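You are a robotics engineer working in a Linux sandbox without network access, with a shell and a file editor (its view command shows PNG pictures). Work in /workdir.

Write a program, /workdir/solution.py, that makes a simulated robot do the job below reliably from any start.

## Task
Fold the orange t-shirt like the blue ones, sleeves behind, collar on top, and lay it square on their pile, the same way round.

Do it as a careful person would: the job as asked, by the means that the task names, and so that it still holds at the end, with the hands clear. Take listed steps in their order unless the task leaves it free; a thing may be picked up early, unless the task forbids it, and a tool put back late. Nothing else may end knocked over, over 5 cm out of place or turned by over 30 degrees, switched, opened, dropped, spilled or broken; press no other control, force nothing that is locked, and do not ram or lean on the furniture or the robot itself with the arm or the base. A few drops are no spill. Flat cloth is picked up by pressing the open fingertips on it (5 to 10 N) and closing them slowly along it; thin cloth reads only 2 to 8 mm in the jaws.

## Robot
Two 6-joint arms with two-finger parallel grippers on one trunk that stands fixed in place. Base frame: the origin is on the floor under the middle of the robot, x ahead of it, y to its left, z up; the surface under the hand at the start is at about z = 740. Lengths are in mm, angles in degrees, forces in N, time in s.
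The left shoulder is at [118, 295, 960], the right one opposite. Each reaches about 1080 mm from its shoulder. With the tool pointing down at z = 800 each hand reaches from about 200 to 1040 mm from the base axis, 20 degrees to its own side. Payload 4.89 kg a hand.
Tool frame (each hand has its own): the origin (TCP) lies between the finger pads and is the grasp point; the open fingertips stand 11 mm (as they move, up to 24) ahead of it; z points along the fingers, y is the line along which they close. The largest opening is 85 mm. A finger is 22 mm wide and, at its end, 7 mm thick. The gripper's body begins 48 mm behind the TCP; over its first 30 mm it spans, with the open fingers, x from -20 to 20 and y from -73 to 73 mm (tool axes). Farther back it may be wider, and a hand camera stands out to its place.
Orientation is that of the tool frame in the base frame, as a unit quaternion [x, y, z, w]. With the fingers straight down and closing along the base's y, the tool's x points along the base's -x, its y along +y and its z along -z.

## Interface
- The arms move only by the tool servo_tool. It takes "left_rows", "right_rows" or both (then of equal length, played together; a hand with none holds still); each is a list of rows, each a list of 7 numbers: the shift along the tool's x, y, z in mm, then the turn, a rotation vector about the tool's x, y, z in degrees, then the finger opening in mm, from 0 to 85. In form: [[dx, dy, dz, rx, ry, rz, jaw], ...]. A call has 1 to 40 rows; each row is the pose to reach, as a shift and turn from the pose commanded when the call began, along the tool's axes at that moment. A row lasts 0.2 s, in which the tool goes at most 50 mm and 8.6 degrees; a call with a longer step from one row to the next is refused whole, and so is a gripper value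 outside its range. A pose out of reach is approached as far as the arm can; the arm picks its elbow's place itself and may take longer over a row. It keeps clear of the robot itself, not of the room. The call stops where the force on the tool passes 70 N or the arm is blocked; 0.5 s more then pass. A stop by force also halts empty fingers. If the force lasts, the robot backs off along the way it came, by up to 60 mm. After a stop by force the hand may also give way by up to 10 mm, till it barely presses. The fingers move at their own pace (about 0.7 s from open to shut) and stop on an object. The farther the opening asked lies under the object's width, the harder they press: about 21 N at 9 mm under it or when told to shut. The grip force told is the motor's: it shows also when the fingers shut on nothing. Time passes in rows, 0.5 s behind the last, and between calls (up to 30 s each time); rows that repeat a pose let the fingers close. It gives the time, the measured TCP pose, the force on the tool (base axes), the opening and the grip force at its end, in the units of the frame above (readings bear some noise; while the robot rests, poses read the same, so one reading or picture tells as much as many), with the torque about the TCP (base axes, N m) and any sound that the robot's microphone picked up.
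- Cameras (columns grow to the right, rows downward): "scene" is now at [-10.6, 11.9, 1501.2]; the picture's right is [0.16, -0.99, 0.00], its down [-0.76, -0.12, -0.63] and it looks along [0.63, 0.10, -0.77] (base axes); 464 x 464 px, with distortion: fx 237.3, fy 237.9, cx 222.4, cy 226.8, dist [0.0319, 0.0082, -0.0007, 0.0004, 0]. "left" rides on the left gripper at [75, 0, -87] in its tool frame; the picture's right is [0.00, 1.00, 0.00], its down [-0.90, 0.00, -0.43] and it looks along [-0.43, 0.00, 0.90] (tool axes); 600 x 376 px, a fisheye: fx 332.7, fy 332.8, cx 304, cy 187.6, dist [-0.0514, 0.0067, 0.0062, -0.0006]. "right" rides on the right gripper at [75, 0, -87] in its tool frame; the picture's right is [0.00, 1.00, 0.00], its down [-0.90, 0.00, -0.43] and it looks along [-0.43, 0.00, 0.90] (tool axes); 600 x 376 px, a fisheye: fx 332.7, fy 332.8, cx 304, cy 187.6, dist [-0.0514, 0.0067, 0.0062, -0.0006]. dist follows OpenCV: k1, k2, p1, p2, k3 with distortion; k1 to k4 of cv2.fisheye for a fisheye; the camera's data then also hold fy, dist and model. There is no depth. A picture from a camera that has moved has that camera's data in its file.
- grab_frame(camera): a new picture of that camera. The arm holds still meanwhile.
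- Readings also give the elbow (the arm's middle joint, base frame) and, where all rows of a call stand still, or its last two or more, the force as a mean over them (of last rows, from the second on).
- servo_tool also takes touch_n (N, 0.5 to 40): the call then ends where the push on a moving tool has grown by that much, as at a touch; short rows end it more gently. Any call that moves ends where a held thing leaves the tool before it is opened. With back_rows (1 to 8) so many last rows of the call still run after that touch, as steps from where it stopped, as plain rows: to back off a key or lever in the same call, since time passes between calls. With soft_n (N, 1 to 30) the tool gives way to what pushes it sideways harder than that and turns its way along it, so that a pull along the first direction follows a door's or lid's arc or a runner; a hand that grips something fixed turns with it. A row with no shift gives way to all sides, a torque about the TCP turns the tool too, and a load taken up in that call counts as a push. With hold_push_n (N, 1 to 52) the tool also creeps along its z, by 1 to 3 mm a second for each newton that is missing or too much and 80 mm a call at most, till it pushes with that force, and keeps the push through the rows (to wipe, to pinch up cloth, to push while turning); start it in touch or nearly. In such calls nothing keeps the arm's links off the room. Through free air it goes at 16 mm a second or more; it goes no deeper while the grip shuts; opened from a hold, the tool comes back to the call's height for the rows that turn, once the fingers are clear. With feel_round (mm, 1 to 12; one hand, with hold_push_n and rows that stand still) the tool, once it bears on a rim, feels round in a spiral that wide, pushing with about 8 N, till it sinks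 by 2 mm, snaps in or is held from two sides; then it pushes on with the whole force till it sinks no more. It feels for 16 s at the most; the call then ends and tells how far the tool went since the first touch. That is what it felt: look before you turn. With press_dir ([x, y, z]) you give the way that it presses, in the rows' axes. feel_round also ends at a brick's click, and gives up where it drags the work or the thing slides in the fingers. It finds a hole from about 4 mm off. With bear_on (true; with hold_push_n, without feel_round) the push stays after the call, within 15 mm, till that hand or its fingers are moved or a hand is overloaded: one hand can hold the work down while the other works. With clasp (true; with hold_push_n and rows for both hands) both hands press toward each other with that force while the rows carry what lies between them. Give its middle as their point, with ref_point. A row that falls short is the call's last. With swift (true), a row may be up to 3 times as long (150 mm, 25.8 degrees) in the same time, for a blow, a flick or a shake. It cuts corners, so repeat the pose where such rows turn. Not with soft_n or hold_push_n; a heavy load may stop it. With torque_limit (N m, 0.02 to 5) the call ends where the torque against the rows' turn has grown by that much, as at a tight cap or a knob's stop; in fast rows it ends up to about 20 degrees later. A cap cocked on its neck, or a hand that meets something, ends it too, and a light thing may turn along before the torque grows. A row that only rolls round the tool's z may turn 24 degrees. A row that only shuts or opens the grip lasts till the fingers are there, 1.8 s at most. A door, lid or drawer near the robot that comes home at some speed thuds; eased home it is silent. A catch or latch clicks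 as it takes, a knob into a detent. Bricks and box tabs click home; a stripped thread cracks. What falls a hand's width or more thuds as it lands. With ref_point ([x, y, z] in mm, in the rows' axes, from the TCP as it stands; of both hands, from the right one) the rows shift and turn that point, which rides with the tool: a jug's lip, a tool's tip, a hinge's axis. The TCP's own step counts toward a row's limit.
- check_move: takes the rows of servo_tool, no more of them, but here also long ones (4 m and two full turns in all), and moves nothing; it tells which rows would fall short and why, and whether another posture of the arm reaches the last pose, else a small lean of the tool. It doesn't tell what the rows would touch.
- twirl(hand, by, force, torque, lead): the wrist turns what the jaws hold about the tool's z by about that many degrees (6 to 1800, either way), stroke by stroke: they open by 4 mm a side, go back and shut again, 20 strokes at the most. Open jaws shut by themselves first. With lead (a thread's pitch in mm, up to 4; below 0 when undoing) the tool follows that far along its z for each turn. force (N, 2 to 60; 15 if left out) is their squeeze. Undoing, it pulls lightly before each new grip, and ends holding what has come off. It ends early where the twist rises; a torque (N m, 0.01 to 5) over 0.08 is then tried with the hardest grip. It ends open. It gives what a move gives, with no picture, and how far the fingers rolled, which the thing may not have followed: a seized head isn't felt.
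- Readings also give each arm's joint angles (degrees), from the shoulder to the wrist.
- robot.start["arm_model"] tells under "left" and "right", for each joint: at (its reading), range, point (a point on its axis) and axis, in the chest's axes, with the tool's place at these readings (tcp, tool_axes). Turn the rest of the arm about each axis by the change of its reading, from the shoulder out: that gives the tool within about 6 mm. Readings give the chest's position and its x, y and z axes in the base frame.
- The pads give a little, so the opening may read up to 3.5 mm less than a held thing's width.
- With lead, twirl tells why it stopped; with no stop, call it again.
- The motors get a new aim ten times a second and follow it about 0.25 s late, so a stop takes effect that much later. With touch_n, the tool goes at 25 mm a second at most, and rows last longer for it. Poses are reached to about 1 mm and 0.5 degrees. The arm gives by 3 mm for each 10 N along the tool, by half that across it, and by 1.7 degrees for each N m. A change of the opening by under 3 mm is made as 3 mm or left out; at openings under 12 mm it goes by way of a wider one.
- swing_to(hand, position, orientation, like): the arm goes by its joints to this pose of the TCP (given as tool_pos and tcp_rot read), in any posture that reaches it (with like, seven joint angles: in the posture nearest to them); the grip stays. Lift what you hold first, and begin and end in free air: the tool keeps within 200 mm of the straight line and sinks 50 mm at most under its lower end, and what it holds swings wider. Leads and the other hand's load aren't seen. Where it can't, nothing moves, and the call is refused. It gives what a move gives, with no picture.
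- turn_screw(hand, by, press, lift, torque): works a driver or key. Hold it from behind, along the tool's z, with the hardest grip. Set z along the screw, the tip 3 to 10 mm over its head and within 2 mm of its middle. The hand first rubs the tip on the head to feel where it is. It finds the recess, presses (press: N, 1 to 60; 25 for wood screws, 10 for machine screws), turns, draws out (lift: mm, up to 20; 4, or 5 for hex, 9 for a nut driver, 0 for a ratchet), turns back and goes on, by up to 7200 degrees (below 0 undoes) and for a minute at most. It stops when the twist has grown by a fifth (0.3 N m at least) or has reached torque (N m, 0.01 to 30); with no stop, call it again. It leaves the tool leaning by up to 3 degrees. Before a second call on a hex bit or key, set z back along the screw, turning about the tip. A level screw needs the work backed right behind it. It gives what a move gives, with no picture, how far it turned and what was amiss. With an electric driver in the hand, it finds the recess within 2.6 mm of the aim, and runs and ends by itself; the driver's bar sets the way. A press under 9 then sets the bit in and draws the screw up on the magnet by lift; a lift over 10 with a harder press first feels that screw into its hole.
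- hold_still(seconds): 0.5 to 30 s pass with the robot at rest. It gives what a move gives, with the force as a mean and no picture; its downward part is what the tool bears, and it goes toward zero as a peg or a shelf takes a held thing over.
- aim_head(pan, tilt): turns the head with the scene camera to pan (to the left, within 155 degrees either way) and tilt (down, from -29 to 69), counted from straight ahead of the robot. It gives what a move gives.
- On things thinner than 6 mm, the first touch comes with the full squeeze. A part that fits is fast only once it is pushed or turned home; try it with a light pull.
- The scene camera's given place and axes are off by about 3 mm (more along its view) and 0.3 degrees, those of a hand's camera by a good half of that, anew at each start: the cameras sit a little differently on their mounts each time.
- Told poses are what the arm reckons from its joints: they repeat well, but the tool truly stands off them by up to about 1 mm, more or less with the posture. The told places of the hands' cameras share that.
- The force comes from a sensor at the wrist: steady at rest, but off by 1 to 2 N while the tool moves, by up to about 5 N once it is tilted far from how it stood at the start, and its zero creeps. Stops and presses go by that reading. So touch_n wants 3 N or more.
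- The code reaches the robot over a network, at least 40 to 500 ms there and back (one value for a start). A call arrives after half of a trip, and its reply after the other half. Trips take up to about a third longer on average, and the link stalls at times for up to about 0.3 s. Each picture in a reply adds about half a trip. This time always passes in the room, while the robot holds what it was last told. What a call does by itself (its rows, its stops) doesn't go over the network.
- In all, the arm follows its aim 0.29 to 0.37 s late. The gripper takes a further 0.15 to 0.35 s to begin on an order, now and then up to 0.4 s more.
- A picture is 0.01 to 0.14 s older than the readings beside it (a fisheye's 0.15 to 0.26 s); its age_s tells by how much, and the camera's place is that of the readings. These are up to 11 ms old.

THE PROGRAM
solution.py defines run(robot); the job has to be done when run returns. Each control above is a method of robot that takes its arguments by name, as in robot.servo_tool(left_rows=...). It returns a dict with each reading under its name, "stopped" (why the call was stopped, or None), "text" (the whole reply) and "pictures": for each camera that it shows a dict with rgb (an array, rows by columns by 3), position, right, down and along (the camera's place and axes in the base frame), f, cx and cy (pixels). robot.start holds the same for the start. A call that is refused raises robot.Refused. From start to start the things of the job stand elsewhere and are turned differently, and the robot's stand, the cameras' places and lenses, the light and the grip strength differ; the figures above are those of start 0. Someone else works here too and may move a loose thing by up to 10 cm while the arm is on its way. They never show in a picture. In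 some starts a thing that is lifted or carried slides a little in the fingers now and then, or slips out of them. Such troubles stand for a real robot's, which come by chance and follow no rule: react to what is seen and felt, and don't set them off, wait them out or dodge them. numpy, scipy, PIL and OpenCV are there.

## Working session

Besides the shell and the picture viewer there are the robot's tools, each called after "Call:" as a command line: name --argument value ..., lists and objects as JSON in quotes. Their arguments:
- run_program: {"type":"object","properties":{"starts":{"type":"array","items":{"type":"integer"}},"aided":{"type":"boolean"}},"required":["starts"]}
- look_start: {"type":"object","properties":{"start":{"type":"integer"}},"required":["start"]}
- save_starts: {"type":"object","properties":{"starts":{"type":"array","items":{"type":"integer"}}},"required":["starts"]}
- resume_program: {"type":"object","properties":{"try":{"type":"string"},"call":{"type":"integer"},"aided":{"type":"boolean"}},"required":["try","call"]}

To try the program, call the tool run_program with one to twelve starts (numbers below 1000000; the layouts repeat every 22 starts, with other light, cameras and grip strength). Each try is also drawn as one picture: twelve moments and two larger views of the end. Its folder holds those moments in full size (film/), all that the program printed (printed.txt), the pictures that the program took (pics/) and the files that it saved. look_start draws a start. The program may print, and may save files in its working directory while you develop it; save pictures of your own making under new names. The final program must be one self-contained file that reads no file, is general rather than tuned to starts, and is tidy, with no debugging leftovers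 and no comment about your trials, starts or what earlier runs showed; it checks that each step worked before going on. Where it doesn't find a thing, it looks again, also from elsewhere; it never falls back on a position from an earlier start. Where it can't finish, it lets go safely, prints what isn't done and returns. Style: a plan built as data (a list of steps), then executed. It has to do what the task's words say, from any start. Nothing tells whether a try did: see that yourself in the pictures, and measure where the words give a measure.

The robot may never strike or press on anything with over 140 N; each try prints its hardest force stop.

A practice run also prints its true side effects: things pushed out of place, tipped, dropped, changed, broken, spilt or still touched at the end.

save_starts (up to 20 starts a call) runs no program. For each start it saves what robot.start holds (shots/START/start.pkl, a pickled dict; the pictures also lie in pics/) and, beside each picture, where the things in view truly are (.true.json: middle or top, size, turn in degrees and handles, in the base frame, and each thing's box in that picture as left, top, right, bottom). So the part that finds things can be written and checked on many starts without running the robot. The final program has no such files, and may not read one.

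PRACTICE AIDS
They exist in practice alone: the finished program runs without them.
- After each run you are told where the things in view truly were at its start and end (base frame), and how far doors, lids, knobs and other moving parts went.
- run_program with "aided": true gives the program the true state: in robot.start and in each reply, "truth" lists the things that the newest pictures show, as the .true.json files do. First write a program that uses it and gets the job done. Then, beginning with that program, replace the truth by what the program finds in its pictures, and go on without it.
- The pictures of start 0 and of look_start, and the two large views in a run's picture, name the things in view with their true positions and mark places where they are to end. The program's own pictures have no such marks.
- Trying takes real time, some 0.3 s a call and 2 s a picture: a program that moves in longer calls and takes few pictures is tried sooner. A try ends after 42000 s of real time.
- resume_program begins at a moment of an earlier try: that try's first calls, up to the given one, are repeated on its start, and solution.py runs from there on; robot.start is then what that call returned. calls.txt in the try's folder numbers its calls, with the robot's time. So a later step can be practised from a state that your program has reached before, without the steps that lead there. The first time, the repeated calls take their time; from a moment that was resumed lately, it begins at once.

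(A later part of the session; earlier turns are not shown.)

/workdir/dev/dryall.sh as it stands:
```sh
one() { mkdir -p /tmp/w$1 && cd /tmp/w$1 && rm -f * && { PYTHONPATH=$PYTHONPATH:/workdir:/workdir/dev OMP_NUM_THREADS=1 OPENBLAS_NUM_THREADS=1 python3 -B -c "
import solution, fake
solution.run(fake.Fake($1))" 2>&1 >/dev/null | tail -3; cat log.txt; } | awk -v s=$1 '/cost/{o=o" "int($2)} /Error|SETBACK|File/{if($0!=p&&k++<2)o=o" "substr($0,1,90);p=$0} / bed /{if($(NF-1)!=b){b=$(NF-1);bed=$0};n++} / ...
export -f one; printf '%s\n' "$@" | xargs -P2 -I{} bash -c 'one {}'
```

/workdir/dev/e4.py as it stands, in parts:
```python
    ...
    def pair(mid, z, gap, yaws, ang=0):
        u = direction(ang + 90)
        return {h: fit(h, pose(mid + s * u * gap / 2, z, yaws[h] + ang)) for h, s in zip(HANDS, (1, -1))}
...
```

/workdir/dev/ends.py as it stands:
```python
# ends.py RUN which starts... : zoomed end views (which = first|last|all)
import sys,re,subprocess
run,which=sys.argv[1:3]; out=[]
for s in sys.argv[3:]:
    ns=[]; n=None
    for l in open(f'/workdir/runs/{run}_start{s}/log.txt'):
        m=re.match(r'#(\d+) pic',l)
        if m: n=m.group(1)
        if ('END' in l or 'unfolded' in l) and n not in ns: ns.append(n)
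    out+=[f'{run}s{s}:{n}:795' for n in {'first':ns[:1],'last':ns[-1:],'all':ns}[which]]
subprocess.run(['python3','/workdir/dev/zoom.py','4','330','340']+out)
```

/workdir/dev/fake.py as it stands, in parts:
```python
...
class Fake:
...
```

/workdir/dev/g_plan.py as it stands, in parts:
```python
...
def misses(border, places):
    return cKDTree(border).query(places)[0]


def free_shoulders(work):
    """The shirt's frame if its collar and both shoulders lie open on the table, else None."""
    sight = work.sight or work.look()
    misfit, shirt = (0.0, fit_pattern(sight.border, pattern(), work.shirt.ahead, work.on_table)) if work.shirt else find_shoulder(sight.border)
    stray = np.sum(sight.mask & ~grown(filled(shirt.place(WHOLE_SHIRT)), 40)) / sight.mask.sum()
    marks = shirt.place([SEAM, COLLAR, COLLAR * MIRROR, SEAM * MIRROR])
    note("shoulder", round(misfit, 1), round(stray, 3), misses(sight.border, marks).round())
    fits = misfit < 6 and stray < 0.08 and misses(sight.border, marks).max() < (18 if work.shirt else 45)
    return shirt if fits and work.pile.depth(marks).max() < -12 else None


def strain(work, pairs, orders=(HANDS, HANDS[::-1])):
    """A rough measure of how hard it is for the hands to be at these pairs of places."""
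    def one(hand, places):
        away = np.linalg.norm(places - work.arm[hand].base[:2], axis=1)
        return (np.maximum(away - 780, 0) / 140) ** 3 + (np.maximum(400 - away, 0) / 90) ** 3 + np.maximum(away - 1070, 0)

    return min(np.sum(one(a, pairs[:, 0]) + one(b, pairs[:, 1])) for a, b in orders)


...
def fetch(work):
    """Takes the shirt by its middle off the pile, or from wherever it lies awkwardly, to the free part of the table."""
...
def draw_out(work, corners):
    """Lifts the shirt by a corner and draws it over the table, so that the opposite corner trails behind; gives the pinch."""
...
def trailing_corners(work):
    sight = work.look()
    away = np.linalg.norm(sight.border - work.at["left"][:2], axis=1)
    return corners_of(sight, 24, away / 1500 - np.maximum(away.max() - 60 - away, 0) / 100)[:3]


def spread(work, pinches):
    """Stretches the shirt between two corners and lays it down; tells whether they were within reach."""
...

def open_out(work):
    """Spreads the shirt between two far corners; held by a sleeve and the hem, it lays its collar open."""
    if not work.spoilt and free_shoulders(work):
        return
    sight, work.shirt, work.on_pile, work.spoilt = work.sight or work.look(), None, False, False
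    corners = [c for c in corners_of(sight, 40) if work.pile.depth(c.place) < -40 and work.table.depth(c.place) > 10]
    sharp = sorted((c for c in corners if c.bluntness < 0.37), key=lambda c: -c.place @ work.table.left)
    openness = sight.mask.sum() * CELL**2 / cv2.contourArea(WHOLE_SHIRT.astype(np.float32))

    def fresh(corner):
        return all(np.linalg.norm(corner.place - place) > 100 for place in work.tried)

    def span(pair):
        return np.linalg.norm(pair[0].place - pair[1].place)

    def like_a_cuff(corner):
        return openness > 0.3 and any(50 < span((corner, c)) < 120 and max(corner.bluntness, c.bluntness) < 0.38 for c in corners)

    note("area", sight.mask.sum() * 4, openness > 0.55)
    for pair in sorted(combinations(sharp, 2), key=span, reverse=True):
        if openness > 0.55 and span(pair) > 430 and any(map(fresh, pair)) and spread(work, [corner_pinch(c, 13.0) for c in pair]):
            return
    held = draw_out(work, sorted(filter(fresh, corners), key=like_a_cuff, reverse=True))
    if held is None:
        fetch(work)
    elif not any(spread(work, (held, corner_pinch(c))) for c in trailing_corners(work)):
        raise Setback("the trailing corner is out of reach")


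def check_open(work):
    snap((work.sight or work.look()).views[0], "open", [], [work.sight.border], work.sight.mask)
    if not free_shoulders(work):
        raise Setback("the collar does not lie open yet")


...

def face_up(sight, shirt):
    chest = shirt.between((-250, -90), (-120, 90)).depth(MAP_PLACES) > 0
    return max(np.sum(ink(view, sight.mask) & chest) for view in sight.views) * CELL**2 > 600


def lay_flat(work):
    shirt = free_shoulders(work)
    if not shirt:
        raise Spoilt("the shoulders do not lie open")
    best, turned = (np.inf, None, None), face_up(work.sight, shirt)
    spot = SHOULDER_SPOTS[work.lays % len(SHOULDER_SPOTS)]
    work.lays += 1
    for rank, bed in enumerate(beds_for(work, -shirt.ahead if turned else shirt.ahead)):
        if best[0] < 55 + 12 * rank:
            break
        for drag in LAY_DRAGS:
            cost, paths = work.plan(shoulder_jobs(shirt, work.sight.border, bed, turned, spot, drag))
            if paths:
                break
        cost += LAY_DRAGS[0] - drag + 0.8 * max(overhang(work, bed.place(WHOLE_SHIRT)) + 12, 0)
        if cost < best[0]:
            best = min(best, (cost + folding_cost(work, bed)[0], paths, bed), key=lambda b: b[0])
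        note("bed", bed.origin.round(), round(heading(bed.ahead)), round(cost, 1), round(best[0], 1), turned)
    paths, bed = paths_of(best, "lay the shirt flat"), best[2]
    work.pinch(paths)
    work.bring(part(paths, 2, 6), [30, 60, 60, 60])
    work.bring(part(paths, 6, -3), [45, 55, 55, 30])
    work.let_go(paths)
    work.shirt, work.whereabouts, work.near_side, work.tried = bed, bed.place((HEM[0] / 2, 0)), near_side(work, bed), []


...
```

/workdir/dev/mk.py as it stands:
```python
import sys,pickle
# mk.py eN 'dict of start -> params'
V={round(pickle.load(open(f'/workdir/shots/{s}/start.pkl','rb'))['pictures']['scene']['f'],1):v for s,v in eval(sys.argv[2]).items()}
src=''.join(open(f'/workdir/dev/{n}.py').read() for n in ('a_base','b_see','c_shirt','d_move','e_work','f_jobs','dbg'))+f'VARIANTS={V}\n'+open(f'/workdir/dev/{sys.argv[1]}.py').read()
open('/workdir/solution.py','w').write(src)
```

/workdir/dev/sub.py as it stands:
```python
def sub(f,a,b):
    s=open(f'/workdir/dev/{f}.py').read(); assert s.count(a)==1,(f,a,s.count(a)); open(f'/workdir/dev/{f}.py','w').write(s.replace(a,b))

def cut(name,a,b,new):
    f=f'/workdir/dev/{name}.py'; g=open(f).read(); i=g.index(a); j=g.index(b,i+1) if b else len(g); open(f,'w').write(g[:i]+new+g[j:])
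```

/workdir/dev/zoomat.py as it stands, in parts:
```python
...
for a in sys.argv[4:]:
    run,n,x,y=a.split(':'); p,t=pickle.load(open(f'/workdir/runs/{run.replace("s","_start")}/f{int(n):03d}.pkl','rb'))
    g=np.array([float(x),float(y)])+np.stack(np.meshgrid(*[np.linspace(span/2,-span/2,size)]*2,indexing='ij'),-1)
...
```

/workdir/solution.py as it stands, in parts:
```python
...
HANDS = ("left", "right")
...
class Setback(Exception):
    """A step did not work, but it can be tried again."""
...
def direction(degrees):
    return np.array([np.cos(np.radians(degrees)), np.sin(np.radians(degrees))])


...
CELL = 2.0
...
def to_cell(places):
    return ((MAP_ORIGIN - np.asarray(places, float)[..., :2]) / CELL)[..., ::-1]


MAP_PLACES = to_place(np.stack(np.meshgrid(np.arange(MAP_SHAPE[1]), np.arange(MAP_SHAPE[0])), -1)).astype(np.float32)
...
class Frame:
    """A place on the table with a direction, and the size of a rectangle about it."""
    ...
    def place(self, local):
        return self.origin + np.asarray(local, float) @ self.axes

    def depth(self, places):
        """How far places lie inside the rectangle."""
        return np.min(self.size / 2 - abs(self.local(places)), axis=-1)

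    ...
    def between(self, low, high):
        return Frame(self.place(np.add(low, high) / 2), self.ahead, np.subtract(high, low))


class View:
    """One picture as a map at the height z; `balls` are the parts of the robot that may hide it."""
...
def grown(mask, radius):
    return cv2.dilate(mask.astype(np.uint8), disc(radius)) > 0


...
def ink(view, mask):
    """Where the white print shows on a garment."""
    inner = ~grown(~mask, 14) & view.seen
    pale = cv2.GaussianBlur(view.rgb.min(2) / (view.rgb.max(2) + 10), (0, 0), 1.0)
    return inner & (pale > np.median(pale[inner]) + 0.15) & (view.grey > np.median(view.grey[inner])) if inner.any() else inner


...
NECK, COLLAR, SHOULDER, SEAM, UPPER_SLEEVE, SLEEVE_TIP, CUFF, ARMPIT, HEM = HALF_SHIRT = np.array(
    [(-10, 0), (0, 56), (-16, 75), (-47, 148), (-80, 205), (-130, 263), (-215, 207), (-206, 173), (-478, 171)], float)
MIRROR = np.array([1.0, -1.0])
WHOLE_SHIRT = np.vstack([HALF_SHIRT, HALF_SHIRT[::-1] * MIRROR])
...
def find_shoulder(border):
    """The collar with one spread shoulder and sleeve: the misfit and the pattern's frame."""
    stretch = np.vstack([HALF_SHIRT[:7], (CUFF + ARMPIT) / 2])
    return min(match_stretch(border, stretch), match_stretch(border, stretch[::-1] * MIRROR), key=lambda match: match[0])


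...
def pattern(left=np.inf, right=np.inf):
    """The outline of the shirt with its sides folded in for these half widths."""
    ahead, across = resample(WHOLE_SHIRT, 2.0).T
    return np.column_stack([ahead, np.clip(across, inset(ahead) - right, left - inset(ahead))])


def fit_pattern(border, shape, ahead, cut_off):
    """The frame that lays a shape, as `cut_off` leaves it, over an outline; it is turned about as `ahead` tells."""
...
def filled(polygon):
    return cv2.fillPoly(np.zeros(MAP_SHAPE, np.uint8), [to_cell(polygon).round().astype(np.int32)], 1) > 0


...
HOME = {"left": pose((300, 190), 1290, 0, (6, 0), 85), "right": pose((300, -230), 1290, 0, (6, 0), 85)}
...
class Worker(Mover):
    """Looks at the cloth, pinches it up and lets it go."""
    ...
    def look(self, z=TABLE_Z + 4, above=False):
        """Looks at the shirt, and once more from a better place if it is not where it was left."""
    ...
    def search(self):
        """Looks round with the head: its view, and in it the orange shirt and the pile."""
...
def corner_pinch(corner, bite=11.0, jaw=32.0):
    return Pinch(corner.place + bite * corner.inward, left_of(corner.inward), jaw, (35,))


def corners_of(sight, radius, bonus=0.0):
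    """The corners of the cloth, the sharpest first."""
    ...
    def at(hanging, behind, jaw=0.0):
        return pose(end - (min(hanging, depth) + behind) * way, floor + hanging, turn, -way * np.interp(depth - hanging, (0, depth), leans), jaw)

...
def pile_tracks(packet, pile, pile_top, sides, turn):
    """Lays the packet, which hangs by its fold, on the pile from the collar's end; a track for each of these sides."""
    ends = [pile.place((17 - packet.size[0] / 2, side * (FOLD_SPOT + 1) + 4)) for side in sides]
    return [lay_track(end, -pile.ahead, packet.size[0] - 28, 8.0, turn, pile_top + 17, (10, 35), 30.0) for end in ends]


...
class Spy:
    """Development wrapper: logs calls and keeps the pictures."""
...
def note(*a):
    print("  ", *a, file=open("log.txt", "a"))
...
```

View /workdir/pics/a.png

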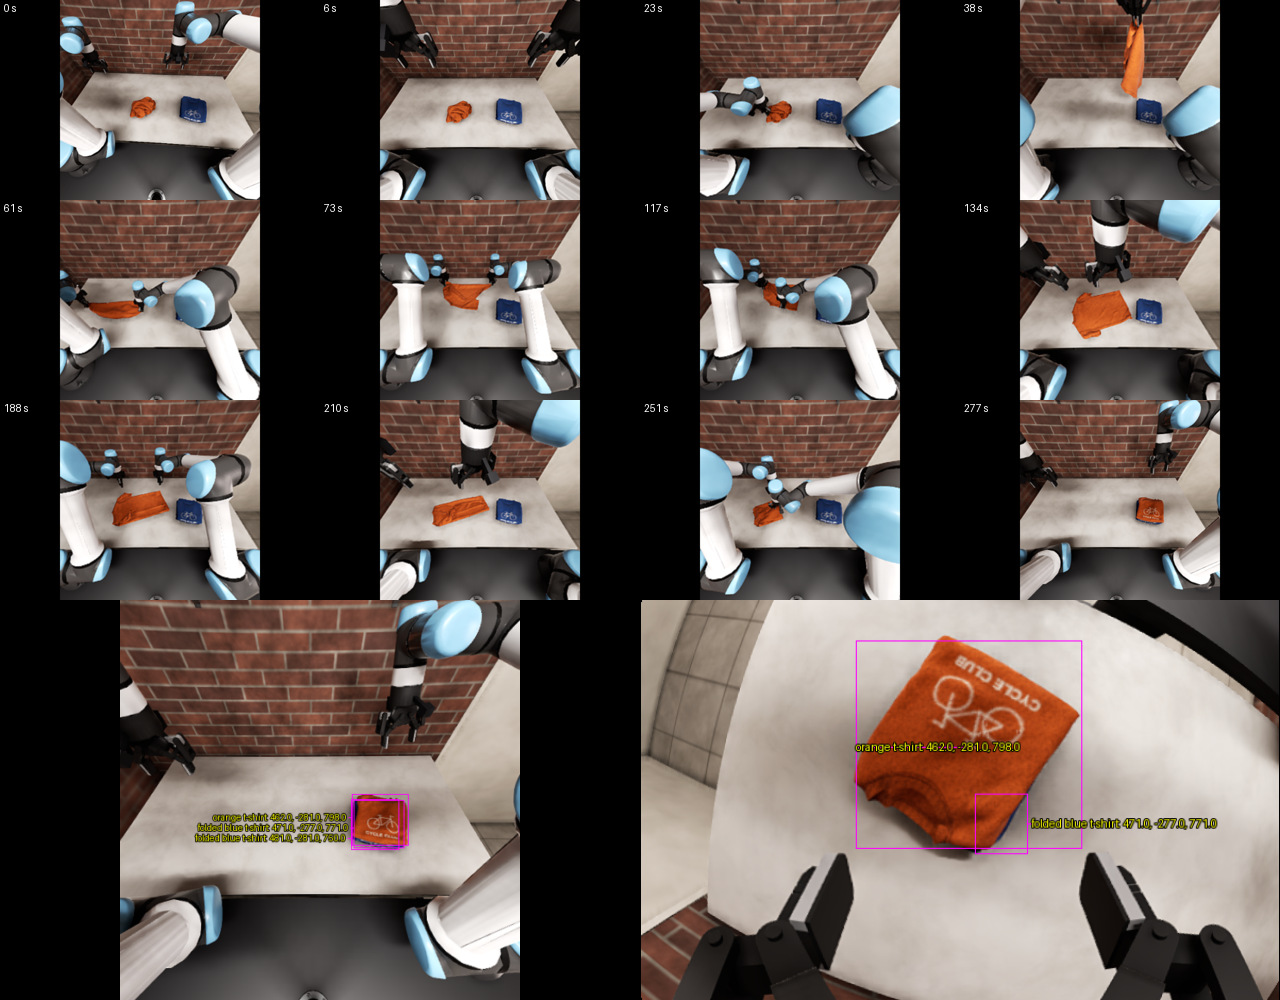

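```bash
cd /workdir; mkdir -p old15; cp dev/[a-g]_*.py old15/; python3 - <<'E'
exec(open('/workdir/dev/sub.py').read())
cut('g_plan','def free_shoulders','def strain','''def shirt_frame(work):
    """The shirt's frame if enough of it lies open to tell, else None."""
    sight = work.sight or work.look()
    misfit, shirt = (0.0, fit_pattern(sight.border, pattern(), work.shirt.ahead, work.on_table)) if work.shirt else find_shoulder(sight.border)
    stray = np.sum(sight.mask & ~grown(filled(shirt.place(WHOLE_SHIRT)), 40)) / sight.mask.sum()
    note("shoulder", round(misfit, 1), round(stray, 3), misses(sight.border, shirt.place([SEAM, COLLAR, COLLAR * MIRROR, SEAM * MIRROR])).round())
    return shirt if misfit < 6 and stray < 0.08 else None


def free_shoulders(work):
    """The shirt's frame if its collar and both shoulders lie open on the table, else None."""
    shirt = shirt_frame(work)
    if shirt:
        marks = shirt.place([SEAM, COLLAR, COLLAR * MIRROR, SEAM * MIRROR])
        if misses(work.sight.border, marks).max() < (18 if work.shirt else 45) and work.pile.depth(marks).max() < -12:
            return shirt
    return None


def face_up(sight, shirt):
    chest = shirt.between((-250, -90), (-120, 90)).depth(MAP_PLACES) > 0
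    return max(np.sum(ink(view, sight.mask) & chest) for view in sight.views) * CELL**2 > 600


''')
s=open('/workdir/dev/g_plan.py').read()
a=s.rindex('def face_up'); b=s.index('def lay_flat'); open('/workdir/dev/g_plan.py','w').write(s[:a]+s[b:])
cut('g_plan','def open_out','def check_open','''def holds(work):
    """The pairs of corners (for the left and the right hand) and the single corners to open the shirt by, the best first.

    The sleeve that the left hand holds decides which face comes up; corners that have just been held lead nowhere new.
    """
    sight, shirt = work.sight or work.look(), shirt_frame(work)
    corners = [c for c in corners_of(sight, 40) if work.pile.depth(c.place) < -40 and work.table.depth(c.place) > 10]
    sharp = sorted((c for c in corners if c.bluntness < 0.37), key=lambda c: -c.place @ work.table.left)
    openness = sight.mask.sum() * CELL**2 / cv2.contourArea(WHOLE_SHIRT.astype(np.float32))
    sleeve = [shirt.place(SLEEVE_TIP * (1, 1 if face_up(sight, shirt) else -1))] if shirt and openness > 0.55 else []

    def near(corner, places):
        return any(np.linalg.norm(corner.place - place) < 120 for place in places)

    def span(pair):
        return np.linalg.norm(pair[0].place - pair[1].place)

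    def on_a_cuff(corner):
        return openness > 0.3 and corner.bluntness < 0.38 and near(corner, [c.place for c in sharp if c is not corner])

    leading = [c for c in sharp if near(c, sleeve) and not near(c, work.tried[:1])]
    if leading:
        pairs = product(leading, [c for c in sharp if near(c, shirt.place([HEM, HEM * MIRROR]))])
    else:
        pairs = (pair for pair in combinations(sharp, 2) if openness > 0.55 and not all(near(c, work.tried) for c in pair))
    note("area", sight.mask.sum() * 4, openness > 0.55, [c.place.round().tolist() for c in leading])
    return (sorted((pair for pair in pairs if span(pair) > 430), key=lambda pair: (near(pair[0], work.tried), span(pair)), reverse=True),
            leading + sorted((c for c in corners if not near(c, work.tried)), key=on_a_cuff, reverse=True))


def open_out(work):
    """Spreads the shirt between two far corners; held by a sleeve and the hem, it lays its collar open."""
    if not work.spoilt and free_shoulders(work):
        return
    pairs, singles = holds(work)
    work.shirt, work.on_pile, work.spoilt = None, False, False
    if any(spread(work, [corner_pinch(c, 13.0) for c in pair]) for pair in pairs):
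        return
    held = draw_out(work, singles)
    if held is None:
        fetch(work)
    elif not any(spread(work, (held, corner_pinch(c))) for c in trailing_corners(work)):
        raise Setback("the trailing corner is out of reach")


''')
sub('f_jobs','(17 - packet.size[0] / 2,','(19 - pile.size[0] / 2,')
sub('f_jobs','pile_top + 17','pile_top + 19')
E
python3 dev/mk.py g_plan "{}"
cat > /tmp/h.py <<'E'
import sys,re,pickle,os; sys.path[:0]=['/workdir','/workdir/dev']; os.makedirs('/tmp/hh',exist_ok=True); os.chdir('/tmp/hh')
from solution import *; import solution as S, fake
def load(run,n): return pickle.load(open(f'/workdir/runs/{run.replace("s","_start")}/f{int(n):03d}.pkl','rb'))[0]
class Done(Exception): pass
ims=[]
for run,n,ahead in eval(sys.argv[1]):
    F=fake.Fake(int(run.split('s')[1])%22); w=Worker(Spy(F)); w.table,w.pile,w.pile_top=F.table,F.pile,775
    for h in HANDS: w.at[h]=HOME[h]
    def views(*a): 
        vs=[View(load(run,k),744) for k in (n-1,n)]
        for v in vs: v.seen&=~grown(v.grey<45,10)
        return vs
    w.views_of=views; w.whereabouts=np.zeros(2); s=w.look()
    L=open(f'/workdir/runs/{run.replace("s","_start")}/log.txt').read()
    if ahead is None: w.tried=[np.array(eval(x))[:2] for x in re.findall(r' [lr](\[.*?\])',re.search(rf'#{n-5} .*',L).group(0))]
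    elif ahead!='heap': w.shirt=Frame((0,0),direction(ahead))
    def pinch(paths,heaped=False): raise Done(paths)
    w.pinch=pinch; w.spoilt=True
    try: open_out(w)
    except Done as d: P=d.args[0]
    im=np.clip(np.where(s.views[0].seen[...,None],s.views[0].rgb,s.views[1].rgb),0,255).astype('u1').copy()
    for h,p in P.items():
        q=tuple(map(int,to_cell(p[1]))); cv2.circle(im,q,5,(0,0,255),-1); cv2.putText(im,h[0].upper(),(q[0]+5,q[1]),0,.9,(0,90,0),2)
    ys,xs=np.nonzero(s.mask); im=cv2.getRectSubPix(im,(400,400),((xs.min()+xs.max())//2+.5,(ys.min()+ys.max())//2+.5)); cv2.putText(im,f'{run}:{n}',(4,16),0,.6,(0,0,160),1)
    ims.append(cv2.resize(im,(260,260),interpolation=cv2.INTER_AREA))
cv2.imwrite('/workdir/pics/a.png',np.vstack([np.hstack(ims[i:i+6]) for i in range(0,len(ims),6)])[:,:,::-1])
E
time python3 -B /tmp/h.py "[('015s80',53,80),('015s80',97,180),('015s80',118,None),('015s80',134,None),('015s80',165,180),('015s80',184,None),('015s76',39,None),('015s76',70,-125),('015s76',90,None),('015s76',120,None),('015s76',170,None),('015s76',14,'heap'),('014s47',53,70),('014s52',53,-170),('014s58',87,80),('014s54',114,None),('014s54',171,35),('014s44',14,'heap')]"
```

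```text
real	1m16.378s
user	1m17.548s
sys	0m0.692s
```

View /workdir/pics/a.png

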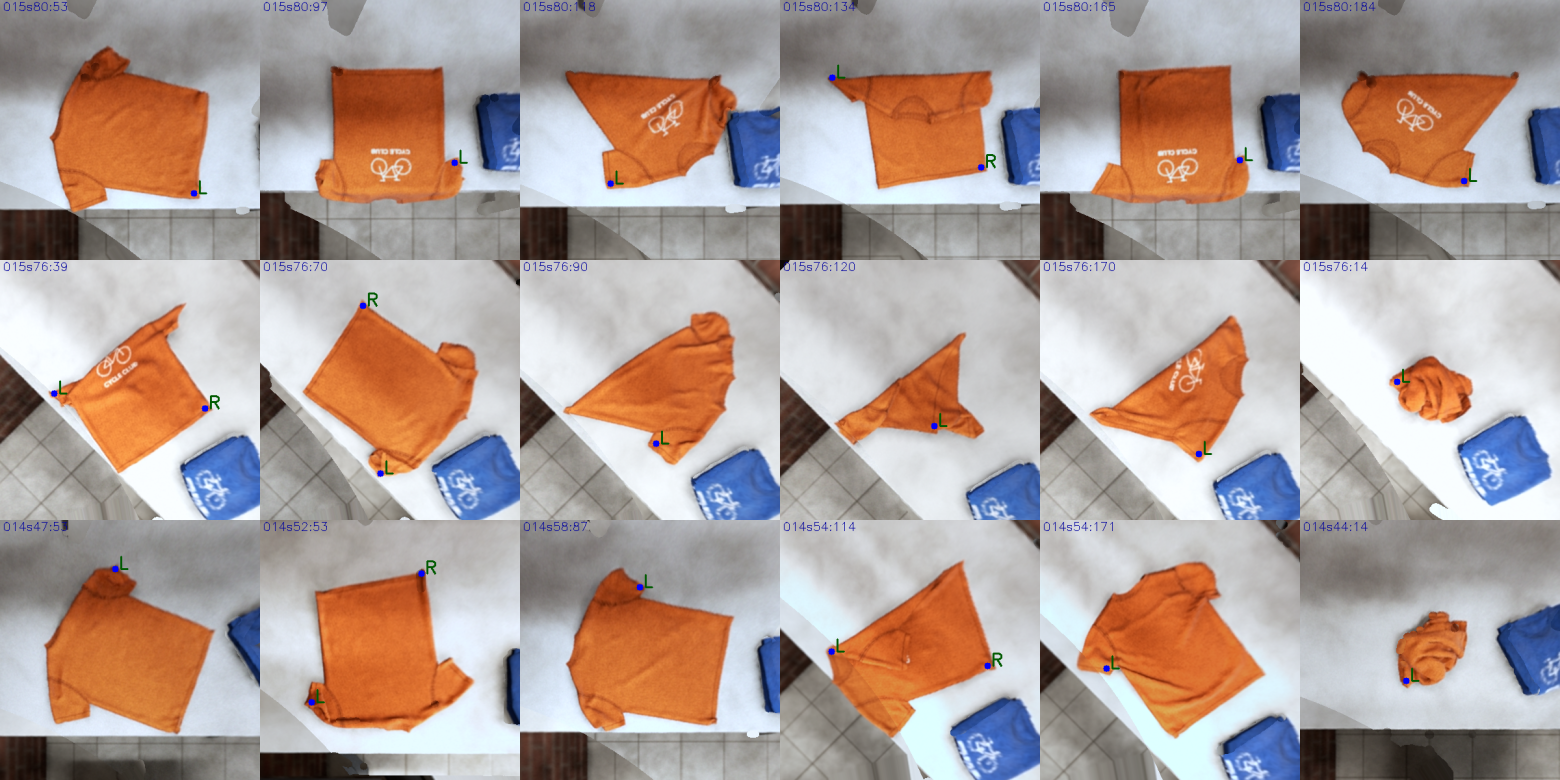

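```bash
cd /workdir; python3 - <<'E'
exec(open('/workdir/dev/sub.py').read())
cut('g_plan','def holds','def open_out','''def holds(work):
    """The pairs of corners (for the left and the right hand) and the single corners to open the shirt by, the best first.

    The sleeve that the left hand holds decides which face comes up; corners that have just been held lead nowhere new.
    """
    sight, shirt = work.sight or work.look(), shirt_frame(work)
    corners = [c for c in corners_of(sight, 40) if work.pile.depth(c.place) < -40 and work.table.depth(c.place) > 10]
    sharp = sorted((c for c in corners if c.bluntness < 0.37), key=lambda c: -c.place @ work.table.left)
    openness = sight.mask.sum() * CELL**2 / cv2.contourArea(WHOLE_SHIRT.astype(np.float32))

    def near(corner, places):
        return any(np.linalg.norm(corner.place - place) < 120 for place in places)

    def at(mark, side):
        return [c for c in sharp if near(c, [shirt.place(mark * (1, side))])]

    def span(pair):
        return np.linalg.norm(pair[0].place - pair[1].place)

    def on_a_cuff(corner):
        return openness > 0.3 and corner.bluntness < 0.38 and near(corner, [c.place for c in sharp if c is not corner])

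    pairs, leading = combinations(sharp, 2) if openness > 0.55 else [], []
    if shirt and openness > 0.55:
        side = 1 if face_up(sight, shirt) else -1
        leading = [c for c in at(SLEEVE_TIP, side) if not near(c, work.tried[:1])]
        pairs = product(leading, at(HEM, -side))
    pairs = [pair for pair in pairs if span(pair) > 430 and not all(near(c, work.tried) for c in pair)]
    note("area", sight.mask.sum() * 4, openness > 0.55, [c.place.round().tolist() for c in leading], len(pairs))
    return (sorted(pairs, key=lambda pair: (near(pair[0], work.tried), span(pair)), reverse=True),
            leading + sorted((c for c in corners if not near(c, work.tried)), key=on_a_cuff, reverse=True))


''')
E
python3 dev/mk.py g_plan "{}"
time python3 -B /tmp/h.py "[('015s80',97,180),('015s80',134,None),('015s76',70,-125),('014s54',114,None),('014s54',88,None),('014s52',53,-170)]"; grep area /tmp/hh/log.txt | tail -6; python3 dev/mk.py g_plan "{14:dict(spoil=3),36:dict(spoil=3),10:dict(spoil=3),32:dict(spoil=1),24:dict(spoil=3),3:dict(spoil=4),8:dict(spoil=3),18:dict(spoil=3),16:dict(spoil=1)}"; bash dev/dryall.sh 20 21
```

```text
   area 138912 True [[731.0, -135.0]] 1
   area 119904 True [] 2
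   area 156576 True [[546.0, -232.0]] 1
   area 137956 True [] 0
   area 92672 False [] 0
   area 165096 True [[392.0, 210.0], [455.0, 192.0]] 2
== 21:   bed [664. 389.] 90 11.8 62.3 False n=2 | 3 4 21 21 | #107 92s t=106.8
== 20:   bed [293.  59.] 170 25.3 103.2 False n=5 | 28 5 3 47 | #107 141s t=106.8
real	0m21.193s
user	0m21.538s
sys	0m0.352s
```

View /workdir/pics/a.png

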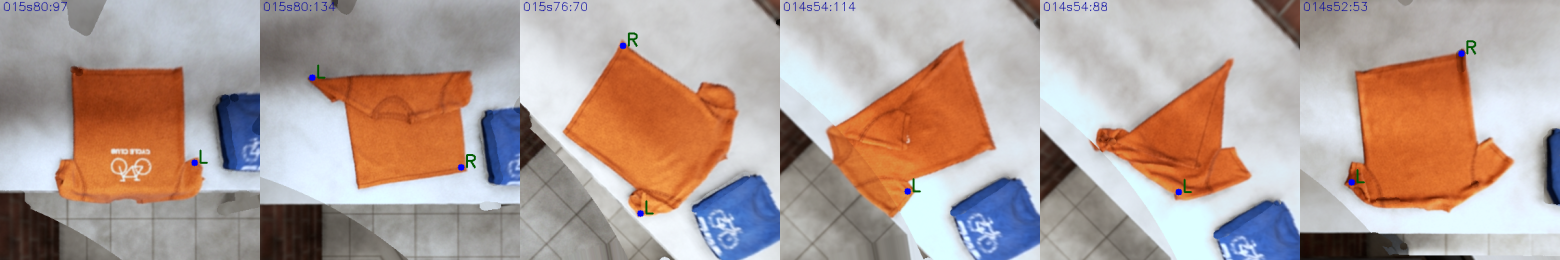

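Call:
run_program --starts '[14,36,10,32,24,3,8,18,16,20,15,21]' --aided true

```text
start 14: the program ran to its end; ended at 546 s after 185 calls; force stops 0; side effects: none; picture: runs/016_start14/film.png
truly, at the start (base frame, mm): orange t-shirt middle [803.0, -79.0, 770.0], its own corners (two of the hem, then the upper outer ends) [[729.0, -49.0, 742.0], [789.0, -106.0, 745.0], [781.0, -163.0, 741.0], [759.0, 16.0, 741.0]], the middle of its top edge [899.0, -116.0, 749.0], 18% lying open; folded blue t-shirt middle [805.0, -302.0, 771.0], turned -85.0 degrees; folded blue t-shirt middle [818.0, -294.0, 750.0], turned -87.0 degrees
truly, at the end (base frame, mm): orange t-shirt middle [889.0, 212.0, 744.0], its own corners (two of the hem, then the upper outer ends) [[687.0, 1.0, 743.0], [1009.0, -66.0, 750.0], [1036.0, 257.0, 761.0], [700.0, 329.0, 751.0]], the middle of its top edge [922.0, 410.0, 742.0], 88% lying open
Setback (lay the shirt flat, face down): on purpose.
Setback (lay the shirt flat, face down): the shirt lies face up.
Setback (lay the shirt flat, face down): the hands cannot reach to lay the shirt flat.
Setback (lay the shirt flat, face down): the shirt does not lie flat.
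Setback (lay the shirt flat, face down): the shoulders do not lie open.
Setback (lay the shirt flat, face down): the shirt lies face up.
Setback (lay the shirt flat, face down): the shoulders do not lie open.
Not done: lay the shirt flat, face down; fold one side and its sleeve in; fold the other side and its sleeve in; fold the shirt in half; have the pile within reach of both hands; lay the shirt square on the pile, collar on top; leave the pile where it stood

start 36: the program ran to its end; ended at 509 s after 211 calls; force stops 0; side effects: none; picture: runs/016_start36/film.png
truly, at the start (base frame, mm): orange t-shirt middle [803.0, -79.0, 770.0], its own corners (two of the hem, then the upper outer ends) [[729.0, -49.0, 742.0], [789.0, -106.0, 745.0], [781.0, -163.0, 741.0], [759.0, 16.0, 741.0]], the middle of its top edge [899.0, -116.0, 749.0], 18% lying open; folded blue t-shirt middle [805.0, -302.0, 771.0], turned -85.0 degrees; folded blue t-shirt middle [818.0, -294.0, 750.0], turned -87.0 degrees
truly, at the end (base frame, mm): orange t-shirt middle [878.0, 214.0, 744.0], its own corners (two of the hem, then the upper outer ends) [[671.0, -9.0, 742.0], [997.0, -59.0, 751.0], [1110.0, 279.0, 742.0], [657.0, 351.0, 750.0]], the middle of its top edge [916.0, 421.0, 742.0], 93% lying open
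Setback (lay the shirt flat, face down): on purpose.
Setback (fold the shirt in half): the hands cannot reach to fold the shirt in half.
Setback (lay the shirt flat, face down): the shirt does not lie flat.
Setback (lay the shirt flat, face down): the shoulders do not lie open.
Setback (lay the shirt flat, face down): the shirt lies face up.
Setback (lay the shirt flat, face down): the hands cannot reach to lay the shirt flat.
Not done: lay the shirt flat, face down; fold one side and its sleeve in; fold the other side and its sleeve in; fold the shirt in half; have the pile within reach of both hands; lay the shirt square on the pile, collar on top; leave the pile where it stood

start 10: the program ran to its end; ended at 539 s after 243 calls; force stops 0; side effects: none; picture: runs/016_start10/film.png
truly, at the start (base frame, mm): orange t-shirt middle [741.0, -318.0, 770.0], its own corners (two of the hem, then the upper outer ends) [[711.0, -243.0, 742.0], [711.0, -326.0, 745.0], [665.0, -359.0, 741.0], [779.0, -220.0, 741.0]], the middle of its top edge [781.0, -411.0, 749.0], 17% lying open; folded blue t-shirt middle [532.0, -528.0, 771.0], turned -151.0 degrees; folded blue t-shirt middle [539.0, -535.0, 750.0], turned -154.0 degrees
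truly, at the end (base frame, mm): orange t-shirt middle [853.0, -270.0, 746.0], its own corners (two of the hem, then the upper outer ends) [[1115.0, -446.0, 743.0], [805.0, -362.0, 751.0], [839.0, -23.0, 767.0], [759.0, -485.0, 755.0]], the middle of its top edge [669.0, -221.0, 742.0], 63% lying open
Setback (lay the shirt flat, face down): on purpose.
Setback (fold the other side and its sleeve in): something still sticks out at the side.
Setback (lay the shirt square on the pile, collar on top): the hands cannot reach to lay the shirt on the pile.
Setback (open the shirt out): the collar does not lie open yet.
Setback (open the shirt out): the collar does not lie open yet.
Setback (lay the shirt flat, face down): the hands cannot reach to lay the shirt flat.
Not done: lay the shirt flat, face down; fold one side and its sleeve in; fold the other side and its sleeve in; fold the shirt in half; have the pile within reach of both hands; lay the shirt square on the pile, collar on top; leave the pile where it stood

start 32: the program ran to its end; ended at 820 s after 324 calls; force stops 0; side effects: none; picture: runs/016_start32/film.png
truly, at the start (base frame, mm): orange t-shirt middle [741.0, -317.0, 770.0], its own corners (two of the hem, then the upper outer ends) [[711.0, -243.0, 742.0], [711.0, -326.0, 745.0], [665.0, -359.0, 741.0], [779.0, -219.0, 741.0]], the middle of its top edge [781.0, -411.0, 749.0], 17% lying open; folded blue t-shirt middle [533.0, -528.0, 771.0], turned -151.0 degrees; folded blue t-shirt middle [539.0, -535.0, 750.0], turned -154.0 degrees
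truly, at the end (base frame, mm): orange t-shirt middle [530.0, -507.0, 798.0], its own corners (two of the hem, then the upper outer ends) [[625.0, -572.0, 789.0], [472.0, -616.0, 781.0], [563.0, -525.0, 806.0], [516.0, -551.0, 793.0]], the middle of its top edge [577.0, -612.0, 783.0], 27% lying open; folded blue t-shirt middle [538.0, -518.0, 771.0], turned -148.0 degrees; folded blue t-shirt middle [539.0, -529.0, 750.0], turned -150.0 degrees
Setback (open the shirt out): on purpose.
Setback (fold the other side and its sleeve in): something still sticks out at the side.
Setback (lay the shirt square on the pile, collar on top): the hands cannot reach to lay the shirt on the pile.
Setback (open the shirt out): the collar does not lie open yet.
Setback (open the shirt out): the collar does not lie open yet.
Setback (lay the shirt flat, face down): the shirt lies face up.
Setback (fold the other side and its sleeve in): something still sticks out at the side.

start 24: the program ran to its end; ended at 404 s after 168 calls; force stops 0; side effects: none; picture: runs/016_start24/film.png
truly, at the start (base frame, mm): orange t-shirt middle [803.0, -32.0, 770.0], its own corners (two of the hem, then the upper outer ends) [[737.0, 14.0, 742.0], [782.0, -55.0, 745.0], [762.0, -108.0, 741.0], [781.0, 71.0, 741.0]], the middle of its top edge [887.0, -89.0, 749.0], 18% lying open; folded blue t-shirt middle [790.0, -470.0, 771.0], turned -65.0 degrees; folded blue t-shirt middle [798.0, -462.0, 750.0], turned -67.0 degrees
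truly, at the end (base frame, mm): orange t-shirt middle [814.0, -470.0, 793.0], its own corners (two of the hem, then the upper outer ends) [[900.0, -382.0, 786.0], [948.0, -480.0, 784.0], [827.0, -449.0, 790.0], [864.0, -503.0, 790.0]], the middle of its top edge [916.0, -406.0, 789.0], 27% lying open; folded blue t-shirt middle [791.0, -468.0, 771.0], turned -62.0 degrees; folded blue t-shirt middle [799.0, -465.0, 750.0], turned -64.0 degrees
Setback (lay the shirt flat, face down): on purpose.

start 3: the program ran to its end; ended at 400 s after 159 calls; force stops 0; side effects: none; picture: runs/016_start3/film.png
truly, at the start (base frame, mm): orange t-shirt middle [765.0, -45.0, 770.0], its own corners (two of the hem, then the upper outer ends) [[690.0, -17.0, 742.0], [751.0, -72.0, 745.0], [745.0, -129.0, 741.0], [719.0, 50.0, 741.0]], the middle of its top edge [861.0, -79.0, 749.0], 18% lying open; folded blue t-shirt middle [768.0, -370.0, 771.0], turned -60.0 degrees; folded blue t-shirt middle [774.0, -361.0, 750.0], turned -62.0 degrees
truly, at the end (base frame, mm): orange t-shirt middle [771.0, -376.0, 793.0], its own corners (two of the hem, then the upper outer ends) [[839.0, -292.0, 793.0], [914.0, -411.0, 771.0], [796.0, -342.0, 791.0], [805.0, -388.0, 788.0]], the middle of its top edge [885.0, -316.0, 774.0], 30% lying open; folded blue t-shirt middle [768.0, -369.0, 771.0], turned -59.0 degrees; folded blue t-shirt middle [774.0, -361.0, 750.0], turned -62.0 degrees
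Setback (fold one side and its sleeve in): on purpose.

start 8: the program ran to its end; ended at 372 s after 146 calls; force stops 0; side effects: none; picture: runs/016_start8/film.png
truly, at the start (base frame, mm): orange t-shirt middle [434.0, -236.0, 770.0], its own corners (two of the hem, then the upper outer ends) [[354.0, -245.0, 742.0], [434.0, -267.0, 745.0], [454.0, -320.0, 741.0], [350.0, -173.0, 741.0]], the middle of its top edge [535.0, -223.0, 749.0], 18% lying open; folded blue t-shirt middle [428.0, -498.0, 771.0], turned -92.0 degrees; folded blue t-shirt middle [437.0, -497.0, 750.0], turned -95.0 degrees
truly, at the end (base frame, mm): orange t-shirt middle [428.0, -493.0, 797.0], its own corners (two of the hem, then the upper outer ends) [[521.0, -482.0, 790.0], [516.0, -513.0, 789.0], [442.0, -492.0, 792.0], [449.0, -539.0, 818.0]], the middle of its top edge [551.0, -495.0, 774.0], 26% lying open; folded blue t-shirt middle [427.0, -499.0, 771.0], turned -92.0 degrees; folded blue t-shirt middle [436.0, -498.0, 750.0], turned -95.0 degrees
Setback (lay the shirt flat, face down): on purpose.

start 18: the program ran to its end; ended at 548 s after 185 calls; force stops 0; side effects: none; picture: runs/016_start18/film.png
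truly, at the start (base frame, mm): orange t-shirt middle [811.0, 129.0, 770.0], its own corners (two of the hem, then the upper outer ends) [[742.0, 171.0, 742.0], [791.0, 104.0, 745.0], [774.0, 50.0, 741.0], [783.0, 230.0, 741.0]], the middle of its top edge [898.0, 76.0, 749.0], 18% lying open; folded blue t-shirt middle [826.0, -300.0, 771.0], turned -63.0 degrees; folded blue t-shirt middle [832.0, -292.0, 750.0], turned -65.0 degrees
truly, at the end (base frame, mm): orange t-shirt middle [849.0, 148.0, 744.0], its own corners (two of the hem, then the upper outer ends) [[598.0, -27.0, 742.0], [922.0, -145.0, 753.0], [1086.0, 158.0, 761.0], [643.0, 329.0, 749.0]], the middle of its top edge [916.0, 347.0, 742.0], 95% lying open
Setback (lay the shirt flat, face down): the shirt does not lie flat.
Setback (lay the shirt flat, face down): the shoulders do not lie open.
Setback (lay the shirt flat, face down): the shirt lies face up.
Setback (lay the shirt flat, face down): the hands cannot reach to lay the shirt flat.
Setback (lay the shirt flat, face down): on purpose.
Setback (lay the shirt flat, face down): the shirt lies face up.
Setback (lay the shirt flat, face down): the hands cannot reach to lay the shirt flat.
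Not done: lay the shirt flat, face down; fold one side and its sleeve in; fold the other side and its sleeve in; fold the shirt in half; have the pile within reach of both hands; lay the shirt square on the pile, collar on top; leave the pile where it stood

start 16: the program ran to its end; ended at 261 s after 111 calls; force stops 0; side effects: none; picture: runs/016_start16/film.png
truly, at the start (base frame, mm): orange t-shirt middle [614.0, 14.0, 770.0], its own corners (two of the hem, then the upper outer ends) [[535.0, 27.0, 742.0], [606.0, -16.0, 745.0], [611.0, -72.0, 741.0], [551.0, 97.0, 741.0]], the middle of its top edge [715.0, -1.0, 749.0], 18% lying open; folded blue t-shirt middle [615.0, -305.0, 771.0], turned -77.0 degrees; folded blue t-shirt middle [625.0, -292.0, 750.0], turned -79.0 degrees
truly, at the end (base frame, mm): orange t-shirt middle [610.0, -304.0, 796.0], its own corners (two of the hem, then the upper outer ends) [[704.0, -240.0, 786.0], [702.0, -299.0, 800.0], [617.0, -313.0, 804.0], [622.0, -307.0, 791.0]], the middle of its top edge [730.0, -289.0, 782.0], 27% lying open; folded blue t-shirt middle [613.0, -305.0, 771.0], turned -77.0 degrees; folded blue t-shirt middle [624.0, -292.0, 750.0], turned -79.0 degrees
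Setback (open the shirt out): on purpose.

start 20: the program ran to its end; ended at 253 s after 116 calls; force stops 0; side effects: none; picture: runs/016_start20/film.png
truly, at the start (base frame, mm): orange t-shirt middle [439.0, -54.0, 770.0], its own corners (two of the hem, then the upper outer ends) [[363.0, -30.0, 742.0], [427.0, -82.0, 745.0], [423.0, -139.0, 741.0], [388.0, 38.0, 741.0]], the middle of its top edge [537.0, -83.0, 749.0], 18% lying open; folded blue t-shirt middle [455.0, -336.0, 771.0], turned -65.0 degrees; folded blue t-shirt middle [462.0, -328.0, 750.0], turned -67.0 degrees
truly, at the end (base frame, mm): orange t-shirt middle [457.0, -315.0, 795.0], its own corners (two of the hem, then the upper outer ends) [[524.0, -232.0, 785.0], [578.0, -318.0, 783.0], [454.0, -280.0, 798.0], [455.0, -276.0, 809.0]], the middle of its top edge [569.0, -284.0, 770.0], 27% lying open; folded blue t-shirt middle [454.0, -336.0, 771.0], turned -65.0 degrees; folded blue t-shirt middle [462.0, -328.0, 750.0], turned -67.0 degrees

start 15: the program ran to its end; ended at 296 s after 136 calls; force stops 0; side effects: none; picture: runs/016_start15/film.png
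truly, at the start (base frame, mm): orange t-shirt middle [556.0, -95.0, 770.0], its own corners (two of the hem, then the upper outer ends) [[476.0, -83.0, 742.0], [548.0, -125.0, 745.0], [553.0, -181.0, 741.0], [490.0, -13.0, 741.0]], the middle of its top edge [657.0, -108.0, 749.0], 18% lying open; folded blue t-shirt middle [654.0, -383.0, 771.0], turned -68.0 degrees; folded blue t-shirt middle [662.0, -373.0, 750.0], turned -71.0 degrees
truly, at the end (base frame, mm): orange t-shirt middle [653.0, -384.0, 796.0], its own corners (two of the hem, then the upper outer ends) [[743.0, -343.0, 793.0], [761.0, -401.0, 791.0], [684.0, -379.0, 791.0], [670.0, -351.0, 791.0]], the middle of its top edge [765.0, -339.0, 779.0], 28% lying open; folded blue t-shirt middle [653.0, -383.0, 771.0], turned -68.0 degrees; folded blue t-shirt middle [662.0, -373.0, 750.0], turned -71.0 degrees
Setback (open the shirt out): the collar does not lie open yet.

start 21: the program ran to its end; ended at 325 s after 128 calls; force stops 0; side effects: none; picture: runs/016_start21/film.png
truly, at the start (base frame, mm): orange t-shirt middle [606.0, -41.0, 770.0], its own corners (two of the hem, then the upper outer ends) [[535.0, -4.0, 742.0], [589.0, -67.0, 745.0], [576.0, -122.0, 741.0], [572.0, 58.0, 741.0]], the middle of its top edge [698.0, -87.0, 749.0], 18% lying open; folded blue t-shirt middle [617.0, -291.0, 771.0], turned -104.0 degrees; folded blue t-shirt middle [627.0, -293.0, 750.0], turned -107.0 degrees
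truly, at the end (base frame, mm): orange t-shirt middle [616.0, -303.0, 793.0], its own corners (two of the hem, then the upper outer ends) [[718.0, -302.0, 790.0], [701.0, -370.0, 794.0], [675.0, -299.0, 792.0], [633.0, -314.0, 790.0]], the middle of its top edge [734.0, -346.0, 774.0], 29% lying open; folded blue t-shirt middle [617.0, -290.0, 771.0], turned -104.0 degrees; folded blue t-shirt middle [626.0, -292.0, 750.0], turned -106.0 degrees
Setback (open the shirt out): the collar does not lie open yet.
```

```bash
cd /workdir
for s in 14 36 10 32 24 3 8 18 16 20 15 21; do echo "== $s"; grep -E "END|packet|flat |drawn|back|follow" runs/016_start$s/log.txt | awk '!s[$0]++' | sed 's/  */ /g' | cut -c1-130; done; python3 dev/ends.py 016 last 32 24 3 8 16 20 15 21
```

```text
== 14
 flat [11. 13. 4. 2.] [1. 0. 4. 2. 4. 3. 4. 2.]
 flat [13. 15. 2. 6.] [4. 2. 1. 1. 2. 1. 1. 3.]
 flat [18. 28. 11. 19.] [2. 2. 1. 0. 9. 6. 2. 2.]
 flat [25. 22. 5. 14.] [1. 4. 2. 1. 3. 1. 3. 3.]
== 36
 flat [14. 14. 7. 5.] [2. 2. 1. 5. 2. 7. 2. 6.]
 flat [99. 99. 68. 66.] [1. 3. 1. 1. 4. 1. 1. 3.]
 flat [21. 30. 6. 31.] [ 1. 1. 12. 1. 3. 2. 6. 0.]
 flat [13. 14. 5. 2.] [ 1. 1. 3. 5. 3. 10. 2. 7.]
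== 10
 flat [14. 13. 5. 8.] [1. 1. 1. 7. 1. 3. 5. 6.]
 flat [17. 16. 20. 7.] [2. 0. 2. 9. 3. 4. 8. 6.]
 packet [251. 220.] -6.6
 drawn [-43. 87.] [-42. 83.] 0.8 [229. 210.]
 back [4. 5.]
== 32
 flat [12. 13. 7. 10.] [ 1. 2. 2. 2. 3. 10. 3. 7.]
 packet [246. 213.] -2.9
 drawn [-44. 88.] [-42. 84.] 0.8 [230. 211.]
 back [1. 6.]
 flat [7. 7. 3. 1.] [2. 1. 1. 4. 1. 8. 3. 7.]
 flat [12. 18. 1. 5.] [ 4. 1. 25. 1. 18. 2. 1. 0.]
 packet [214. 217.] -1.1
 drawn [-45. 78.] [-39. 76.] -1.2 [230. 211.]
 follow [ 7. -3.] 5.5
 follow [-5. -3.] 0.8
 END size [ 0. 10.] ends [[-7.0, 1.0], [-7.0, -10.0]] turn -1.1 out 11 fill 0.92 print -23 6
 back [6. 7.]
 follow [-5. -3.] 1.0
 END size [-2. 10.] ends [[-7.0, 1.0], [-6.0, -9.0]] turn -1.1 out 11 fill 0.93 print -23 6
== 24
 flat [11. 11. 7. 4.] [1. 1. 1. 5. 3. 3. 4. 3.]
 flat [ 7. 10. 4. 9.] [ 1. 3. 2. 3. 8. 16. 13. 14.]
 packet [236. 207.] -0.2
 drawn [-26. 59.] [-27. 51.] 2.7 [232. 214.]
 follow [19. -9.] 4.0
 follow [-6. 0.] -2.8
 follow [0. 0.] 0.0
 END size [1. 5.] ends [[4.0, 1.0], [-1.0, -10.0]] turn -4.3 out 6 fill 0.96 print -8 15
 back [2. 1.]
 END size [1. 5.] ends [[4.0, 2.0], [-1.0, -10.0]] turn -4.3 out 6 fill 0.96 print -8 15
== 3
 flat [7. 6. 2. 1.] [2. 2. 1. 3. 1. 3. 1. 1.]
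 flat [8. 6. 3. 0.] [ 3. 3. 1. 14. 4. 5. 2. 3.]
 packet [240. 211.] 1.6
 follow [ 1. -1.] -0.6
 follow [0. 0.] 0.0
 END size [4. 9.] ends [[8.0, -4.0], [4.0, -14.0]] turn -2.2 out 10 fill 0.95 print -12 6
== 8
 flat [10. 9. 8. 4.] [6. 2. 4. 3. 1. 3. 6. 3.]
 flat [8. 7. 9. 5.] [8. 1. 2. 8. 3. 9. 1. 4.]
 packet [234. 200.] 0.5
 follow [6. 3.] 1.6
 follow [-0. 1.] 0.1
 END size [ -1. -14.] ends [[5.0, 1.0], [6.0, 14.0]] turn 0.1 out 9 fill 0.98 print -14 4
== 18
 flat [20. 32. 12. 15.] [1. 2. 4. 5. 2. 1. 3. 1.]
 flat [14. 13. 5. 3.] [1. 1. 2. 6. 1. 0. 1. 2.]
 flat [13. 12. 2. 7.] [1. 1. 2. 1. 3. 0. 2. 1.]
 flat [13. 16. 5. 6.] [1. 2. 1. 0. 1. 3. 1. 1.]
== 16
 flat [5. 7. 2. 1.] [1. 0. 1. 3. 2. 2. 1. 1.]
 packet [240. 214.] -0.3
 follow [8. 5.] 1.3
 follow [0. 0.] 0.0
 END size [-5. 5.] ends [[-1.0, 2.0], [3.0, -2.0]] turn 0.5 out 6 fill 0.95 print -12 -4
== 20
 flat [8. 6. 5. 4.] [ 4. 2. 9. 14. 4. 8. 5. 1.]
 packet [243. 208.] -0.4
 follow [21. 3.] 1.5
 follow [-5. 0.] -0.5
 follow [-1. 2.] 0.4
 END size [-7. 5.] ends [[-12.0, 17.0], [-4.0, 10.0]] turn 1.3 out 8 fill 0.95 print -21 -3
== 15
 flat [5. 9. 3. 5.] [3. 4. 2. 4. 3. 9. 4. 4.]
 packet [233. 202.] -0.8
 follow [-1. 6.] 2.8
 follow [0. 1.] -0.2
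 END size [-0. 5.] ends [[1.0, -5.0], [3.0, -11.0]] turn -1.9 out 7 fill 0.94 print -14 12
== 21
 flat [ 7. 10. 3. 7.] [4. 8. 2. 7. 3. 2. 0. 6.]
 packet [235. 214.] 1.1
 follow [-1. 6.] 0.5
 follow [0. 0.] 0.0
 END size [ 4. 12.] ends [[9.0, -6.0], [6.0, -19.0]] turn -1.5 out 9 fill 0.95 print -12 -7
```

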